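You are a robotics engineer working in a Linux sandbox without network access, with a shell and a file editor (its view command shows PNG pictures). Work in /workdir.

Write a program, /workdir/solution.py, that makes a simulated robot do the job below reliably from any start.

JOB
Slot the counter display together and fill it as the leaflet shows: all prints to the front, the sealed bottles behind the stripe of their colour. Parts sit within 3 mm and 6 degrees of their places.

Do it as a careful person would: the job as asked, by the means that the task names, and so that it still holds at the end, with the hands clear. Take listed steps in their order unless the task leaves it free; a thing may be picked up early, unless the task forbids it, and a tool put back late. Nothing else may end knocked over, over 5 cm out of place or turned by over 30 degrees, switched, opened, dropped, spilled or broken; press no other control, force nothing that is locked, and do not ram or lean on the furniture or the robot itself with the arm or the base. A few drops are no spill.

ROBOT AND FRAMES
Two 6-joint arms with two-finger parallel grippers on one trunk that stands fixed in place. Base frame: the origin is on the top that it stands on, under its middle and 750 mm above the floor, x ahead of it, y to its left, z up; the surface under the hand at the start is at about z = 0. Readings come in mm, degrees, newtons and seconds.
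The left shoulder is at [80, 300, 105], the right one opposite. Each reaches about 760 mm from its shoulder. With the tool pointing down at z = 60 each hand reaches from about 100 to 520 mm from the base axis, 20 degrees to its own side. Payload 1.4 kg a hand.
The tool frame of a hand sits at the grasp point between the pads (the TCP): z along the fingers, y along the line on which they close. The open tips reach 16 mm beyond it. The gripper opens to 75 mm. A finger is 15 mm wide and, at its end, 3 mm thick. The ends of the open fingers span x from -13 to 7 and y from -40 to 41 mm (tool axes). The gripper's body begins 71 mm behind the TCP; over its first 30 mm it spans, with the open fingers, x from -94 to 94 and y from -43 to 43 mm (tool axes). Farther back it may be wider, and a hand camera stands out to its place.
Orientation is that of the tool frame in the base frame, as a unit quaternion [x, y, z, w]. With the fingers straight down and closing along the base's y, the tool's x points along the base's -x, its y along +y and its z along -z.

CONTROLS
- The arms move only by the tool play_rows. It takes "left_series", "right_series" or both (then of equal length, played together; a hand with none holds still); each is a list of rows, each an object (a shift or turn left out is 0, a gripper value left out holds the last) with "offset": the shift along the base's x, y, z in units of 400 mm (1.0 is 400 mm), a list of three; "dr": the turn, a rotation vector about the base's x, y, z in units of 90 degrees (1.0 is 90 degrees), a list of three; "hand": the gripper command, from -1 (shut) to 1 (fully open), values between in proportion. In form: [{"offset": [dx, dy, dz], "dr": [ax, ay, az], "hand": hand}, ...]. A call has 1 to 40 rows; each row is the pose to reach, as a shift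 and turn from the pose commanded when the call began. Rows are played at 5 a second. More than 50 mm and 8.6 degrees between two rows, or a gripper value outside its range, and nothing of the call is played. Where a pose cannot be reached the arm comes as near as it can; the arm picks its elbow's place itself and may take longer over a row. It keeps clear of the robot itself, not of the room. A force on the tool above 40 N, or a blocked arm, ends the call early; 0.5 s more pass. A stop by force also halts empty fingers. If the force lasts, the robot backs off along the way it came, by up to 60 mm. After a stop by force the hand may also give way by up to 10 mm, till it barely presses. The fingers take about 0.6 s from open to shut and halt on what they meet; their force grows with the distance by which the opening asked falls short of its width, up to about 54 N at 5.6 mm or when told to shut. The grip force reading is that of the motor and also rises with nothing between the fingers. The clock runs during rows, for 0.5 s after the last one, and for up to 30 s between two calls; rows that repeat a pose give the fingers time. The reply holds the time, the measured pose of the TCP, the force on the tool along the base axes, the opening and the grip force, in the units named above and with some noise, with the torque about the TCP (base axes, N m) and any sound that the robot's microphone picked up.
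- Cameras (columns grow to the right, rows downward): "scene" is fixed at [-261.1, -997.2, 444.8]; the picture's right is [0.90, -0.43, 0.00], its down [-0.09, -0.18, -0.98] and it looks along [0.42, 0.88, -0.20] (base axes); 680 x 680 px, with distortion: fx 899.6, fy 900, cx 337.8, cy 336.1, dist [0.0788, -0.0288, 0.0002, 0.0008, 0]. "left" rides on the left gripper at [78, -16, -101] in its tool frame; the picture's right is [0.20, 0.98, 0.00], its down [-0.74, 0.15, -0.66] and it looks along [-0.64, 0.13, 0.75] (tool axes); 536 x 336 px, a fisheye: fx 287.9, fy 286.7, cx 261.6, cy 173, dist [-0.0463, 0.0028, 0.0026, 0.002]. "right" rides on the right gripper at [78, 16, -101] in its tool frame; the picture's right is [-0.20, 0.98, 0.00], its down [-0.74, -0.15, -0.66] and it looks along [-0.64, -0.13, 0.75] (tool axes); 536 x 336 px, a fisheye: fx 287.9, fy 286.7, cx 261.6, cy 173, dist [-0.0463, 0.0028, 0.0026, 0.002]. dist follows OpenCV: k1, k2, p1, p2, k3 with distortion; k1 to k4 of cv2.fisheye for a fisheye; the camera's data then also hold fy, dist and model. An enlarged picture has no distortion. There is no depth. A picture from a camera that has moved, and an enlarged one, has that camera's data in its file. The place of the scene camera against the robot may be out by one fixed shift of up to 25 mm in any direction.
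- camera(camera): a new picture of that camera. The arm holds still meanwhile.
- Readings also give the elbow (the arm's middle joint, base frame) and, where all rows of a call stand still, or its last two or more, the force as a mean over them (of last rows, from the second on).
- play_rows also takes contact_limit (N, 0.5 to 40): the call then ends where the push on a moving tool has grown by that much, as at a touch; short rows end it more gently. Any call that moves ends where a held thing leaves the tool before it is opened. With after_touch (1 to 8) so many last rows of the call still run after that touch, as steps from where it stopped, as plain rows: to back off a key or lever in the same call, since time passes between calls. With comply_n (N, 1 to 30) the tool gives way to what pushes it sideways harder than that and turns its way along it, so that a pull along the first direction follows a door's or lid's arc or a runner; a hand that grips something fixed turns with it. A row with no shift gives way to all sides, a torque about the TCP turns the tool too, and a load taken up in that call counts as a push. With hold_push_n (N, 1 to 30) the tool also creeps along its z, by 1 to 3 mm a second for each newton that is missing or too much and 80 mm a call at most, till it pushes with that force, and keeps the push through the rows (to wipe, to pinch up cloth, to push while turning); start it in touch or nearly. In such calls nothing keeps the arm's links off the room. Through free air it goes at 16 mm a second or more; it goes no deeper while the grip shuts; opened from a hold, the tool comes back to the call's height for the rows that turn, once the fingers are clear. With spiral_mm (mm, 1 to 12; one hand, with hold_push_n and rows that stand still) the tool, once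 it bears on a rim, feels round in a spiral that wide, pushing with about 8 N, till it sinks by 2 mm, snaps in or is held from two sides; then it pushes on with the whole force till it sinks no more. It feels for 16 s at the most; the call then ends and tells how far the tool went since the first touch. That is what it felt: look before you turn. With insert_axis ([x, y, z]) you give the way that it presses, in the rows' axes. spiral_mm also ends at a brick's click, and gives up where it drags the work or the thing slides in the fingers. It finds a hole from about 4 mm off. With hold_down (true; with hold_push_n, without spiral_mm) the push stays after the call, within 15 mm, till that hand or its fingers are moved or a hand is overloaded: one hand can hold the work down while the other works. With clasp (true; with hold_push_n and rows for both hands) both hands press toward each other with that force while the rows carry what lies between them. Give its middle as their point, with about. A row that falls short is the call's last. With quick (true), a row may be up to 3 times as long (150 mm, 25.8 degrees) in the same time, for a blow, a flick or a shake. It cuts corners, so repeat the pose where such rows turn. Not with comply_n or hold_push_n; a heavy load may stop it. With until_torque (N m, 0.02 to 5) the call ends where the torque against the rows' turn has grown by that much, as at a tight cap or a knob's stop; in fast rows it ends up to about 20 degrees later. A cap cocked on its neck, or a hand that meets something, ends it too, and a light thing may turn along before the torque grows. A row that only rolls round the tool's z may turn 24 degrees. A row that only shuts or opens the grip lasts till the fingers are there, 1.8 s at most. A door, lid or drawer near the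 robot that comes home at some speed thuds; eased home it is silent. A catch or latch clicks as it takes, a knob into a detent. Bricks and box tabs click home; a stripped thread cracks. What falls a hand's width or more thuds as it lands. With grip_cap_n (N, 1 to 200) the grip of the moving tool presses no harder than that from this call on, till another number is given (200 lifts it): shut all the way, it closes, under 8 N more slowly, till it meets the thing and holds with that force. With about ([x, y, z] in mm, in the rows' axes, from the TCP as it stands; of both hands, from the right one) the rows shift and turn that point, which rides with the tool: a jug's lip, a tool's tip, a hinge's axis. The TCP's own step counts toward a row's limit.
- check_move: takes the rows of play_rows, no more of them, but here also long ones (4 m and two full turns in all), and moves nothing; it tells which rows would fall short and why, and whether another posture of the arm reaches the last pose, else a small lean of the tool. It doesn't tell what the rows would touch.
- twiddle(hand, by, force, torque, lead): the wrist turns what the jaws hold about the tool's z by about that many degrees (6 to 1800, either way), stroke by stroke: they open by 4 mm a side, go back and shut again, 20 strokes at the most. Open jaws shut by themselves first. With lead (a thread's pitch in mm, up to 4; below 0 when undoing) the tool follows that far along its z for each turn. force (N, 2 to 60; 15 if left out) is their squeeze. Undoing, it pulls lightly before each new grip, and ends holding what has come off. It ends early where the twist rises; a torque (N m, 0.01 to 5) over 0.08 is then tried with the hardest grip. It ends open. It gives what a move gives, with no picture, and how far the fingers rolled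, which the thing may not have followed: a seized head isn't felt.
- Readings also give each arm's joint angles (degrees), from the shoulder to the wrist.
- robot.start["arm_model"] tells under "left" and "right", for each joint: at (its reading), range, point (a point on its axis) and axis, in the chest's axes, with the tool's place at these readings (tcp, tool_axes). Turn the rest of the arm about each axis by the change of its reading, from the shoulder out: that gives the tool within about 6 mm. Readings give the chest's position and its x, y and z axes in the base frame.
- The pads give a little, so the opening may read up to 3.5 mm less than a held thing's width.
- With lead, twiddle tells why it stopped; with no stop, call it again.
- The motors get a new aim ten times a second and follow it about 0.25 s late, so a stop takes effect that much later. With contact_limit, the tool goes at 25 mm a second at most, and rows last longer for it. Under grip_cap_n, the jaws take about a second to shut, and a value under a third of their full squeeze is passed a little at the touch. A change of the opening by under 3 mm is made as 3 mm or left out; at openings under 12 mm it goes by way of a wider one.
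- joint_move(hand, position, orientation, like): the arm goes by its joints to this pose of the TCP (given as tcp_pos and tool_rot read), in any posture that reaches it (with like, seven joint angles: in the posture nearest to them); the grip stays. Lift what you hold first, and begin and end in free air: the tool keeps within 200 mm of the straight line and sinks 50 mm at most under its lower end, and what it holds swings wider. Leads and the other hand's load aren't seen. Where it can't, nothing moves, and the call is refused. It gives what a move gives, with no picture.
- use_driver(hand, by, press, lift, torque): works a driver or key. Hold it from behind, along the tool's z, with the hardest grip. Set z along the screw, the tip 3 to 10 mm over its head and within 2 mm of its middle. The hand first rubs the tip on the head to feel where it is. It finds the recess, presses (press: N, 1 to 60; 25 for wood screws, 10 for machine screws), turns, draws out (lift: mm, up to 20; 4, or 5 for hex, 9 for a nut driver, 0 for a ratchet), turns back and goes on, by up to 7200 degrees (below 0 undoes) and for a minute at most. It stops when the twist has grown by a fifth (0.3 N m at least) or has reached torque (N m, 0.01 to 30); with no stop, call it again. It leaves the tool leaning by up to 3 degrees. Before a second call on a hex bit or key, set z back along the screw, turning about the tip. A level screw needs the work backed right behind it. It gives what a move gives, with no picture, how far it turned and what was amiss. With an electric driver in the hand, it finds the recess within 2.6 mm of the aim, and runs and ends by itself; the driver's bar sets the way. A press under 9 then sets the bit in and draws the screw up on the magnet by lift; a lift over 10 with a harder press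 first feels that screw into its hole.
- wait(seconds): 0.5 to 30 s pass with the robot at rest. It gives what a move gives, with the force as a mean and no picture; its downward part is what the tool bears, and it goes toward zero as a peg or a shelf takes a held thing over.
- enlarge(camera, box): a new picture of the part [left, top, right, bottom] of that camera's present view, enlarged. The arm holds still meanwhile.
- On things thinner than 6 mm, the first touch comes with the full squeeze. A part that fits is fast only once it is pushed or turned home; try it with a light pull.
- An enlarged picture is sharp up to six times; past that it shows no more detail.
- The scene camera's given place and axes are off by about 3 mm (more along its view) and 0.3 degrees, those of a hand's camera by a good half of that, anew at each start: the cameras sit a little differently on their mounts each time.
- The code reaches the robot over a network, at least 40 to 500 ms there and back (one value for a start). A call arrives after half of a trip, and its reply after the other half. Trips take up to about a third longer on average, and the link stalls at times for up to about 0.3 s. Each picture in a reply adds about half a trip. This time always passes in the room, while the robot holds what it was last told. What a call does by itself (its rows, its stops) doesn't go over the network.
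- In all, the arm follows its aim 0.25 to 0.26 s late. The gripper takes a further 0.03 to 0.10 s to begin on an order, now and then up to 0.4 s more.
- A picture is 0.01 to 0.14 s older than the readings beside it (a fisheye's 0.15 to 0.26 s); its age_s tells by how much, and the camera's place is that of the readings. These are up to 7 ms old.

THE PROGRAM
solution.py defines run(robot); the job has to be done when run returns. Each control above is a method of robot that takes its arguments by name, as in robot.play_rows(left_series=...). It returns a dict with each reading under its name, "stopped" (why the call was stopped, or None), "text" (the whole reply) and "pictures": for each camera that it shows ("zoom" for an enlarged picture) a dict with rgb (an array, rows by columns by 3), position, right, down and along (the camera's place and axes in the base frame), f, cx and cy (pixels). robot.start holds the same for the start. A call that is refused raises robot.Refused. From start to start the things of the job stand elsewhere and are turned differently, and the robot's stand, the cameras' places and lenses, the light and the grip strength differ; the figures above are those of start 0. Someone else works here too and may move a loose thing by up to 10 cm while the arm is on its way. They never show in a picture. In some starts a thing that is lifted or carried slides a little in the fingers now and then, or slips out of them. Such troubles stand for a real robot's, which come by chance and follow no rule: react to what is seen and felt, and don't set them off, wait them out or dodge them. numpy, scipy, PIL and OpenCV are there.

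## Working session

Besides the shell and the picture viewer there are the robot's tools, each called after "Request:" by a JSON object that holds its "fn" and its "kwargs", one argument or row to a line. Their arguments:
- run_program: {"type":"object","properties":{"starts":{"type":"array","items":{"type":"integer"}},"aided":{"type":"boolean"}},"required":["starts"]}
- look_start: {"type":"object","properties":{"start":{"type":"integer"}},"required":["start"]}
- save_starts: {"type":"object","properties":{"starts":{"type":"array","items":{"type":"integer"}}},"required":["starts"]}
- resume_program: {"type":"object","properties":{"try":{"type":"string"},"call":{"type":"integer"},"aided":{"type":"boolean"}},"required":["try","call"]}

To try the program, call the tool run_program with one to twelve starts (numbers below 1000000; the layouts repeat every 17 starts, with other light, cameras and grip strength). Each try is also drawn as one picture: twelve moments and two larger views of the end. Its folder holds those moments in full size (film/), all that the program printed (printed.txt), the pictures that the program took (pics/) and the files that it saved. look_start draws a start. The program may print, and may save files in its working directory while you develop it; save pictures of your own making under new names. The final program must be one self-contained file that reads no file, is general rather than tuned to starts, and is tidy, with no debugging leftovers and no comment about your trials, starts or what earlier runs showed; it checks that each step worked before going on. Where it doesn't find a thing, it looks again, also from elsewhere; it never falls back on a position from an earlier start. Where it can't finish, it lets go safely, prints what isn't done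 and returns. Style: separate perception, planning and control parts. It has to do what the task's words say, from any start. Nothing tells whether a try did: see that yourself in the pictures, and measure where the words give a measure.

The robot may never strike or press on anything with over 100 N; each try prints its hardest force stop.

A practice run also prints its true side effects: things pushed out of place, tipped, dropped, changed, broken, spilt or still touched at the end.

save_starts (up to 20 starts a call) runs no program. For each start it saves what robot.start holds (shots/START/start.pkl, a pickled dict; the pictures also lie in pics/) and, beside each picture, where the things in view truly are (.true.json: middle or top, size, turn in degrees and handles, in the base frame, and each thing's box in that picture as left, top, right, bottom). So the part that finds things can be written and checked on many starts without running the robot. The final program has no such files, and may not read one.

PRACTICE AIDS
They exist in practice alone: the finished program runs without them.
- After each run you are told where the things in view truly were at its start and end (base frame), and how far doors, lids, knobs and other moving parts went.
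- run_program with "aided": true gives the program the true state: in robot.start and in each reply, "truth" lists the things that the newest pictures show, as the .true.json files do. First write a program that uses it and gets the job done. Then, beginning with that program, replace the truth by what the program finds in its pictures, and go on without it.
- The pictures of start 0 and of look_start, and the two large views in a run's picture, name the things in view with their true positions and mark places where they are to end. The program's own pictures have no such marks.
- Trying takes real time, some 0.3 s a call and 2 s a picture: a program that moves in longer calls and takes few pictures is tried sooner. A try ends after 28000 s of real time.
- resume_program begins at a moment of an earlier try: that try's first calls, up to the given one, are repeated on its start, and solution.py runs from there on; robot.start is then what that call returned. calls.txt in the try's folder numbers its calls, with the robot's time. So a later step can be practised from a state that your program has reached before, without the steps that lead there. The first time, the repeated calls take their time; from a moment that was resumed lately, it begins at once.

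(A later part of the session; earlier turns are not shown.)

```bash
cd /workdir && cat > dev/t60.py <<'E'
# true foot of each bottle on its way in, and later
import sys,glob,pickle,re,numpy as np
for d in sorted(sum([glob.glob('/workdir/runs/'+p) for p in sys.argv[1:]],[])):
    L=pickle.load(open(d+'/log.pkl','rb')); y0=290 if int(d.split('start')[-1])%17 in (2,4) else 240
    print(d.split('/')[-1])
    for nm,p in [(k,(x,y,80)) for x in(315.5,270.5) for k,y in(('rose',-45),('mint',0),('lemon',45))]:
        p=np.array(p)+(0,y0,0); out=[]; last=None
        for name,n,kw,rep in L:
            if name!='play_rows': continue
            for t in rep.get('truth',[]):
                if nm in t['name'] and np.linalg.norm((t['centre']-p)[:2])<12 and t['centre'][2]<128:
                    s='(%.1f %.0f %.0f t%d)'%(*(t['centre']-p),t['tilt']); o=rep['left_opening']>25 and last and '*' or ''
                    if s!=last: out.append('%d%s%s'%(n,o,s)); last=s
        print('  ',' '.join(out))
E
python3 dev/t60.py 026_start34 026_start35 026_start37 026_start39 026_start44 025_start29 025_start17 | cut -c1-330
```

```text
025_start17
   287(-2.5 -1 45 t1) 288(-2.5 0 46 t1) 290(-2.5 0 33 t1) 292(-3.5 0 1 t2) 294(-2.5 0 1 t2) 295*(-0.5 0 0 t0)
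   322(-2.5 -1 35 t1) 324(-2.5 0 1 t1) 326(-2.5 -2 1 t1) 327*(-1.5 -2 0 t0)
   578(-2.5 0 34 t2) 580(-3.5 -1 1 t1) 582(-3.5 0 1 t1) 583*(-2.5 0 0 t0)
   605(-3.5 0 47 t1) 606(-1.5 0 47 t1) 608(-1.5 -1 35 t1) 610(-2.5 0 1 t1) 613*(-1.5 0 0 t0)
   642(-1.5 0 34 t1) 644(-2.5 -1 1 t1) 647*(-1.5 -1 0 t0)
   733(-2.5 0 34 t2) 735(-1.5 0 1 t1) 737(-1.5 0 0 t0) 738*(-0.5 0 0 t0)
025_start29
   376(-2.5 0 47 t1) 382(-1.5 -1 33 t2) 384(-1.5 -1 1 t2) 386(-2.5 -1 1 t2) 387*(-0.5 -1 0 t0)
   410(-2.5 0 37 t1) 412(-1.5 0 1 t1) 414(-3.5 -1 3 t1) 415*(-2.5 -2 0 t0)
   440(-3.5 0 35 t2) 442(-3.5 0 1 t2) 444(-3.5 1 1 t2) 445*(-1.5 0 0 t0)
   465(0.5 1 47 t1) 467(-0.5 -1 34 t1) 469(-0.5 0 1 t1) 471(-0.5 1 1 t1) 472*(0.5 1 0 t0)
   496(-0.5 0 34 t1) 498(-1.5 1 1 t1) 501*(-0.5 0 0 t0)
   525(0.5 0 46 t1) 526(-0.5 0 46 t1) 528(-0.5 0 33 t1) 530(-0.5 1 1 t1) 533*(0.5 1 0 t0)
026_start34
   271(-3.5 -2 38 t1) 273(-3.5 -1 21 t1) 274(-2.5 1 21 t0) 276(-2.5 1 8 t0) 278(8.5 -1 2 t10) 284(10.5 -4 2 t16) 285*(-2.5 2 0 t0) 430(-1.5 2 0 t0)
   307(-0.5 2 46 t1) 309(-0.5 1 32 t1) 311(-1.5 1 0 t1) 313(-0.5 1 0 t1) 314*(-0.5 0 0 t0)
   344(-0.5 2 43 t1) 345(-0.5 1 41 t1) 346(-0.5 3 42 t1) 348(0.5 2 29 t1) 350(-0.5 2 1 t1) 352(0.5 2 0 t0) 354(1.5 2 0 t0) 542(0.5 2 0 t0)
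   381(0.5 2 45 t0) 382(0.5 1 45 t0) 384(0.5 0 30 t0) 386(-0.5 0 0 t1) 388(0.5 0 0 t0) 390(1.5 0 0 t1) 393*(0.5 0 0 t0)
   419(0.5 1 44 t1) 420(1.5 1 45 t1) 422(1.5 1 31 t1) 424(0.5 0 1 t1) 426(1.5 0 0 t1) 428(2.5 0 0 t1) 431*(1.5 -1 0 t0) 437(1.5 0 0 t1) 444(1.5 1 41 t1) 445(2.5 2 42 t1) 447(2.5 0 30 t1) 449(0.5 1 0 t1) 451(1.5 1 0 t0) 455(2.5 1 0 t0) 456*(1.5 0 0 t0)
   485(1.5 0 42 t0) 486(1.5 0 43 t0) 488(1.5 0 30 t0) 490(0.5 1 0 t1) 492(1.5 1 0 t0) 494(2.5 1 0 t0)
026_start35
   247(2.5 0 42 t0) 248(1.5 0 43 t0) 250(1.5 0 30 t0) 252(0.5 0 0 t0)
   280(0.5 2 46 t1) 281(-0.5 3 47 t1) 282(-0.5 1 47 t1) 284(0.5 1 33 t1) 286(0.5 0 1 t1) 288(0.5 -1 1 t1) 289*(0.5 -2 0 t0)
   312(-0.5 2 46 t1) 314(0.5 2 34 t1) 316(0.5 1 0 t1) 318(-0.5 1 0 t1) 320(-0.5 2 1 t1) 322(0.5 2 1 t1) 323*(0.5 1 0 t0)
   346(2.5 0 43 t0) 347(1.5 1 43 t0) 349(1.5 1 30 t0) 351(1.5 1 0 t0) 353(1.5 1 0 t1) 355(0.5 1 0 t1) 358*(1.5 0 0 t0)
   377(1.5 0 42 t0) 379(1.5 0 28 t0) 381(-0.5 0 0 t1) 387(0.5 0 0 t0)
   419(2.5 0 43 t0) 421(1.5 0 30 t0) 423(1.5 0 0 t1) 429(2.5 0 0 t0)
026_start37
   263(0.5 1 43 t0) 264(-0.5 1 45 t0) 265(1.5 0 45 t0) 267(1.5 0 33 t0) 269(1.5 -1 0 t1) 275(1.5 -1 0 t0)
   302(-0.5 -1 33 t1) 304(-0.5 -1 0 t1) 307*(-0.5 -1 0 t0)
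   331(-1.5 2 47 t1) 332(0.5 2 47 t1) 333(0.5 2 46 t1) 335(1.5 2 46 t1) 337(1.5 2 30 t1) 339(0.5 2 1 t1) 341(0.5 2 0 t1) 343(0.5 2 1 t1) 344*(0.5 1 0 t0)
   370(2.5 -1 43 t0) 371(0.5 0 45 t0) 373(0.5 0 32 t0) 375(1.5 0 0 t1) 381(1.5 0 1 t1) 382*(2.5 -1 0 t0)
   407(-0.5 0 47 t1) 409(-0.5 0 33 t0) 411(-1.5 0 0 t1) 414*(-1.5 0 0 t0)
   443(2.5 0 43 t0) 444(1.5 0 44 t0) 446(0.5 1 30 t0) 448(0.5 1 0 t0) 454(1.5 1 0 t0) 455*(1.5 0 0 t0) 519(1.5 1 0 t0)
026_start39
   288(0.5 1 43 t0) 289(0.5 1 44 t0) 291(1.5 1 44 t0) 293(0.5 1 30 t0) 295(-0.5 2 0 t0) 299(-0.5 2 0 t1) 301(-0.5 2 0 t0) 302*(0.5 1 0 t0)
   328(-0.5 0 45 t1) 330(0.5 1 30 t1) 332(0.5 0 1 t1) 334(-0.5 1 0 t1) 335*(-0.5 0 0 t0)
   364(1.5 1 46 t1) 366(2.5 0 31 t1) 368(1.5 0 0 t1) 371*(1.5 -1 0 t0) 519(0.5 -1 0 t0)
   396(0.5 1 41 t0) 398(2.5 1 43 t0) 400(2.5 0 30 t0) 402(1.5 1 0 t1) 409*(2.5 0 0 t0) 536(1.5 0 0 t0) 561(1.5 1 0 t0) 565(2.5 1 0 t0)
   434(-0.5 1 47 t0) 436(-0.5 1 33 t0) 438(-0.5 1 0 t1) 440(0.5 1 0 t1) 441*(0.5 1 0 t0)
   465(2.5 0 43 t0) 466(0.5 0 44 t0) 468(2.5 0 31 t0) 470(1.5 1 0 t0) 476(2.5 1 0 t0)
026_start44
   257(1.5 0 43 t1) 259(1.5 0 28 t1) 261(0.5 1 0 t1) 265(0.5 1 0 t0) 268*(1.5 1 0 t0) 454(0.5 1 0 t0)
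   290(0.5 2 43 t1) 294(1.5 0 29 t1) 296(1.5 0 1 t1) 298(1.5 0 0 t1) 302(2.5 0 0 t1) 303*(1.5 -1 0 t0) 454(0.5 -1 0 t0)
   323(0.5 1 47 t1) 325(1.5 2 32 t1) 327(1.5 3 1 t1) 329(0.5 2 1 t1) 330*(0.5 1 0 t0)
   351(1.5 1 45 t0) 352(0.5 1 46 t0) 354(0.5 1 33 t0) 356(0.5 1 0 t1) 359*(0.5 1 0 t0)
   380(-0.5 0 46 t0) 382(-0.5 0 32 t0) 384(0.5 0 0 t1) 387*(0.5 0 0 t0)
   411(1.5 1 44 t0) 412(1.5 0 43 t0) 414(1.5 -2 30 t0) 416(1.5 0 0 t1) 420(1.5 0 0 t0) 422(2.5 0 0 t0)
```

```bash
cd /workdir && cat dev/t54.py; for s in 35 37 39 41 42; do echo == $s; awk '/STEP 8 /,/STEP 14 /' runs/026_start$s/trace.txt | awk '/STEP/{printf "\n"} /best_of .* [rml]b .*play 3/{ if ($2!=last) printf " | %s", $5; else printf "/%s", $5; last=$2} /print/{ if (last) printf "(%s %s)", $2,$4} /SITS/{last=0}' | cut -c1-420; done
```

```text
# whole watch replayed with the present code: argv: run prefix, variants, starts, [name filter to print]
import sys,time,lib
if sys.argv[2]!='-':
    for f in sys.argv[2].split('+'): exec(open('var/'+f+'.py').read(),vars(lib))
from t31 import *
which=sys.argv[3].split(','); only=sys.argv[4] if len(sys.argv)>4 else None; kinds=os.environ.get('K','board,div,ticket,bottle,sign').split(',')
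E={}; EB=[]; bad=[]; t0=time.time()
for st in which:
    r='%s_start%s'%(sys.argv[1],st); L=log_of(r); TR=truths(L); B=base_true(TR); looks={}
    for e in L:
        if e[0]=='fit': looks.setdefault(e[1],[]).append(e)
    sc=Scene([Gripper(),Gripper()]); seqs=[]; last=None; prev=0
    for n,es in looks.items():
        held=[e for e in es if e[2]['before'][0]['carrier']=='gripper']
        if es[0][2]['before'][0]['name']!='base' or not held:
            if not held: last=None
            continue
        name=held[0][2]['before'][0]['name']
        if name!=last: seqs.append((name,[])); last=name
        seqs[-1][1].append((n,es[0],held[0]))
    for name,seq in seqs:
        if not any(k in name for k in kinds) or (st=='1' and seq[0][0]>170): continue
        out=[]; qs=[]
        for k,(n,eb,eh) in enumerate(seq[:14]):
            v=View(pic_of(r,n)); v.pose=eb[2]['camera']; S=eb[2]['before']+eb[2]['others']
            for h,s in zip(sc.hands,[s for s in S if s['name']=='gripper']): h.offset=s['pose']; h.shape=gripper_shape(s['opening'])
            if k==0:
                sc.bottles[:]=[]
                for s in S:
                    if s['name']=='gripper': continue
                    if 'bottle' in s['name']: t=Bottle(s['name'].split()[0]); sc.bottles.append(t)
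                    else: t=dict(sc.boards,base=sc.base,rack=sc.rack)[s['name']]
                    c={None:None,'base':sc.base,'rack':sc.rack,'gripper':sc.hands[s['name']=='sign']}[s['carrier']]
                    t.put(c,s['home'],s['play']); t.offset=s['offset']
                    if s['name']=='long divider' and s['carrier']=='base': t.play=np.array(PLANS[t.name].play,float)
                    if s['name']==name and s['carrier']=='gripper': part=t; t.taken=t.home=t.offset
                if 'bottle' in name: part.seat=flat_pose(0,0,0,20)
            q=sc.note_held(v,part,v.model is None)
            m=miss(TR,B,n,name,inverse(sc.base.pose)@part.pose)
            if m is not None: out.append(m); qs.append(q)
        o=np.array(out); E.setdefault(''.join(w[0] for w in name.split()[-2:]) if 'bottle' not in name else 'bottle',[]).append(o[1:]); EB+=qs
        if only and (only in name or only=='all'): print(st,name,seq[0][0],' '.join('(%.1f %.1f %.1f|%d)'%(*a,100*q) for a,q in zip(o,qs)),flush=True)
        if len(o)>1 and np.abs(o[1:]).max()>2.2: bad.append('%s:%s:%.0f'%(st,''.join(w[0] for w in name.split()),np.abs(o[1:]).max()))
print(sys.argv[2],'t',round(time.time()-t0),' '.join(bad),'base q',np.percentile(EB,[0,5,25,50]))
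for n,e in list(E.items())+[('all',sum(E.values(),[]))]:
    e=np.vstack(e); print('   ',n,'mean',e.mean(0),'rms',np.sqrt((e**2).mean(0)),'over 2.2:',(np.abs(e).max(1)>2.2).sum(),'of',len(e))
== 35

 | 0.49/0.49(0.5 0.26) | 0.66/0.66(0.0 0.15) | 0.66/0.66(0.0 0.14) | 0.65/0.65(0.0 0.14) | 0.63/0.63(0.0 0.15) | 0.54/0.54(0.0 0.15) | 0.24/0.24/0.24(0.0 0.95) | 0.24/0.24/0.24(0.0 0.93) | 0.24/0.24/0.24(0.5 0.89)
 | 0.38/0.37(0.0 0.22) | 0.57/0.58(0.5 0.20) | 0.58/0.58(0.0 0.17) | 0.56/0.56(0.0 0.17) | 0.55/0.55(4.5 0.15) | 0.35/0.35(0.5 0.50)
 | 0.61/0.61(0.0 0.40) | 0.70/0.71(0.0 0.22) | 0.70/0.70(0.5 0.21) | 0.70/0.70(0.0 0.20) | 0.69/0.69(0.0 0.18) | 0.66/0.66(0.0 0.17) | 0.40/0.39(0.5 0.64) | 0.39/0.39(-0.5 0.83) | 0.38/0.38(-0.5 0.80)
 | 0.46/0.46(5.5 0.32) | 0.67/0.67(0.5 0.15) | 0.66/0.66(0.0 0.14) | 0.64/0.64(0.0 0.12) | 0.64/0.65(0.0 0.13) | 0.59/0.59(0.0 0.13) | 0.37/0.37(0.0 0.48) | 0.40/0.40(0.0 0.49) | 0.43/0.43(0.0 0.49)
 | 0.36/0.36(0.5 0.18) | 0.62/0.62(0.0 0.15) | 0.59/0.59(0.0 0.16) | 0.59/0.59(0.0 0.16) | 0.54/0.54(0.0 0.16) | 0.38/0.38(-68.0 0.97) | 0.34/0.34(-70.0 1.00) | 0.34/0.34(-69.0 0.85)
 | 0.55/0.55(-0.5 0.39) | 0.69/0.69(0.5 0.18) | 0.70/0.70(0.0 0.18) | 0.70/0.70(0.0 0.18) | 0.69/0.69(0.0 0.18) | 0.67/0.67(0.0 0.18) | 0.44/0.44(0.5 0.39) | 0.45/0.45(0.0 0.35) | 0.44/0.44(0.0 0.38)
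== 37

 | 0.40/0.39(0.0 0.33) | 0.64/0.65(0.0 0.29) | 0.61/0.62(0.0 0.24) | 0.62/0.63(0.5 0.21) | 0.60/0.60(0.0 0.19) | 0.48/0.49(0.0 0.17) | 0.24/0.24/0.24(0.5 0.85) | 0.21/0.21/0.21(0.5 0.88) | 0.21/0.21/0.21(0.5 0.92)
 | 0.36/0.36(0.0 0.34) | 0.55/0.56(0.5 0.28) | 0.52/0.53(0.0 0.26) | 0.52/0.53(0.5 0.24) | 0.50/0.50(0.0 0.22) | 0.47/0.47(0.0 0.20) | 0.29/0.29(0.5 0.40)
 | 0.63/0.63(0.0 0.42) | 0.71/0.71(0.0 0.19) | 0.73/0.73(0.0 0.18) | 0.72/0.72(0.0 0.18) | 0.72/0.72(0.0 0.16) | 0.70/0.70(0.0 0.16) | 0.67/0.67(0.0 0.16) | 0.43/0.43(0.0 0.67) | 0.41/0.42(0.5 0.65)
 | 0.42/0.42(0.0 0.33) | 0.62/0.62(-0.5 0.24) | 0.64/0.62(0.5 0.21) | 0.64/0.64(0.0 0.18) | 0.64/0.64(0.0 0.17) | 0.61/0.60(0.0 0.16) | 0.58/0.58(0.0 0.16) | 0.34/0.34(0.5 0.67) | 0.40/0.40(0.5 0.66) | 0.39/0.39(0.5 0.66)
 | 0.36/0.36(0.0 0.36) | 0.55/0.53(0.0 0.35) | 0.55/0.56(0.0 0.33) | 0.56/0.57(0.0 0.29) | 0.53/0.53(0.0 0.27) | 0.50/0.49(0.5 0.26) | 0.45/0.44(0.0 0.23) | 0.31/0.30(0.0 1.00)
 | 0.59/0.58(1.0 0.63) | 0.70/0.72(-0.5 0.35) | 0.71/0.71(0.0 0.29) | 0.72/0.72(0.0 0.24) | 0.72/0.72(0.0 0.21) | 0.70/0.71(0.0 0.19) | 0.69/0.69(0.0 0.17) | 0.50/0.50(0.0 0.39) | 0.50/0.50(0.0 0.38) | 0.48/0.48(0.0 0.39)
== 39

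 | 0.48/0.48(1.5 0.33) | 0.65/0.65(-1.0 0.25) | 0.61/0.62(0.5 0.22) | 0.63/0.63(0.0 0.18) | 0.61/0.61(0.0 0.16) | 0.64/0.64(0.0 0.15) | 0.63/0.63(0.0 0.15) | 0.52/0.53(0.0 0.16) | 0.23/0.23/0.23(0.5 0.84) | 0.22/0.22/0.22(0.5 0.97) | 0.26/0.26(76.5 0.87)
 | 0.37/0.37(0.5 0.20) | 0.57/0.58(0.0 0.21) | 0.58/0.58(0.0 0.19) | 0.59/0.60(0.0 0.17) | 0.59/0.59(0.0 0.16) | 0.54/0.54(0.0 0.16) | 0.51/0.51(0.0 0.16) | 0.32/0.32(0.0 0.41)
 | 0.59/0.59(1.0 0.51) | 0.73/0.74(-0.5 0.24) | 0.73/0.73(0.0 0.21) | 0.74/0.74(0.0 0.20) | 0.73/0.73(0.0 0.20) | 0.73/0.73(0.0 0.19) | 0.72/0.72(0.0 0.17) | 0.68/0.68(0.0 0.17) | 0.39/0.39(0.5 0.42)
 | 0.43/0.43(0.0 0.33) | 0.63/0.63(0.5 0.15) | 0.64/0.64(0.0 0.15) | 0.61/0.61(0.0 0.16) | 0.64/0.64(0.0 0.15) | 0.61/0.61(0.0 0.16) | 0.38/0.38(0.0 0.59) | 0.40/0.40(0.0 0.60) | 0.41/0.41(0.0 0.60)
 | 0.35/0.35(-0.5 0.33) | 0.51/0.52(0.0 0.32) | 0.57/0.58(0.0 0.27) | 0.55/0.55(0.0 0.25) | 0.57/0.58(0.5 0.23) | 0.54/0.54(0.0 0.20) | 0.34/0.34(0.5 0.29)
 | 0.57/0.57(0.0 0.44) | 0.71/0.71(0.0 0.20) | 0.72/0.72(0.0 0.18) | 0.71/0.71(0.0 0.17) | 0.72/0.72(0.0 0.16) | 0.68/0.68(0.0 0.17) | 0.49/0.49(0.0 0.28) | 0.46/0.45(0.0 0.27) | 0.45/0.45(0.0 0.27)
== 41

 | 0.47/0.46(1.0 0.30) | 0.64/0.65(-0.5 0.21) | 0.62/0.62(0.0 0.19) | 0.64/0.64(0.5 0.16) | 0.59/0.59(0.0 0.15) | 0.50/0.50(0.0 0.15) | 0.23/0.23/0.23(76.0 0.84) | 0.20/0.21/0.21(76.0 0.91) | 0.19/0.21/0.21(1.0 0.79)
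 | 0.02/0.23/0.35(35.0 0.91) | 0.03/0.19/0.50(3.0 0.13) | 0.55/0.55(0.0 0.14) | 0.52/0.52(0.0 0.15) | 0.55/0.55(0.0 0.14) | 0.53/0.53(0.0 0.14) | 0.46/0.46(0.0 0.14) | 0.33/0.33(-55.0 0.99) | 0.30/0.30(0.0 0.99) | 0.31/0.31(0.0 0.73)
 | 0.63/0.63(0.5 0.28) | 0.72/0.72(0.0 0.19) | 0.73/0.73(0.0 0.18) | 0.71/0.72(0.0 0.19) | 0.71/0.71(-0.5 0.19) | 0.67/0.67(0.0 0.18) | 0.42/0.42(-88.0 0.75)
 | 0.50/0.50(0.0 0.23) | 0.63/0.63(0.5 0.16) | 0.63/0.62(0.0 0.15) | 0.63/0.63(0.0 0.15) | 0.62/0.62(0.0 0.15) | 0.58/0.58(0.0 0.15) | 0.40/0.40(-13.0 0.94) | 0.41/0.41(0.0 0.93) | 0.40/0.41(0.0 0.86)
 | 0.39/0.39(1.0 0.17) | 0.54/0.54(-0.5 0.21) | 0.55/0.55(0.5 0.19) | 0.49/0.49(0.0 0.19) | 0.48/0.48(0.0 0.17) | 0.31/0.31(0.0 1.00)
 | 0.63/0.63(1.5 0.34) | 0.71/0.71(-0.5 0.25) | 0.71/0.71(0.0 0.21) | 0.71/0.71(0.0 0.19) | 0.72/0.72(0.0 0.19) | 0.69/0.69(0.0 0.18) | 0.50/0.50(0.5 0.43)
== 42

 | 0.54/0.55(1.0 0.35) | 0.70/0.70(-0.5 0.16) | 0.69/0.69(0.0 0.15) | 0.70/0.70(0.0 0.14) | 0.68/0.68(0.0 0.14) | 0.60/0.60(0.0 0.15) | 0.29/0.29(0.5 0.86) | 0.29/0.29(0.0 0.78) | 0.30/0.30(0.5 0.79)
 | 0.42/0.41(0.0 0.21) | 0.63/0.63(0.5 0.15) | 0.65/0.65(0.0 0.14) | 0.63/0.63(0.0 0.13) | 0.58/0.58(0.0 0.13) | 0.36/0.36(0.0 0.29) | 0.41/0.41(0.0 0.27)
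 | 0.63/0.63(0.0 0.52) | 0.74/0.74(0.0 0.22) | 0.72/0.72(0.0 0.21) | 0.72/0.72(0.0 0.19) | 0.68/0.68(0.0 0.18) | 0.45/0.45(0.0 0.68) | 0.45/0.45(0.0 0.66) | 0.45/0.45(0.0 0.62)
 | 0.46/0.46(1.0 0.38) | 0.66/0.68(-1.0 0.23) | 0.69/0.69(0.5 0.19) | 0.68/0.68(0.0 0.16) | 0.66/0.66(0.0 0.15) | 0.49/0.49(0.5 0.67)
 | 0.42/0.42(0.5 0.31) | 0.64/0.65(0.0 0.24) | 0.59/0.60(0.0 0.22) | 0.64/0.64(0.0 0.19) | 0.63/0.63(0.0 0.17) | 0.59/0.59(0.0 0.16) | 0.43/0.43(0.5 0.27)
 | 0.62/0.62(-3.5 0.50) | 0.74/0.74(0.0 0.23) | 0.74/0.74(0.0 0.20) | 0.73/0.73(0.0 0.19) | 0.72/0.72(0.0 0.17) | 0.71/0.71(0.0 0.17) | 0.49/0.49(0.0 0.34) | 0.49/0.49(0.0 0.40) | 0.51/0.51(0.0 0.43)
```

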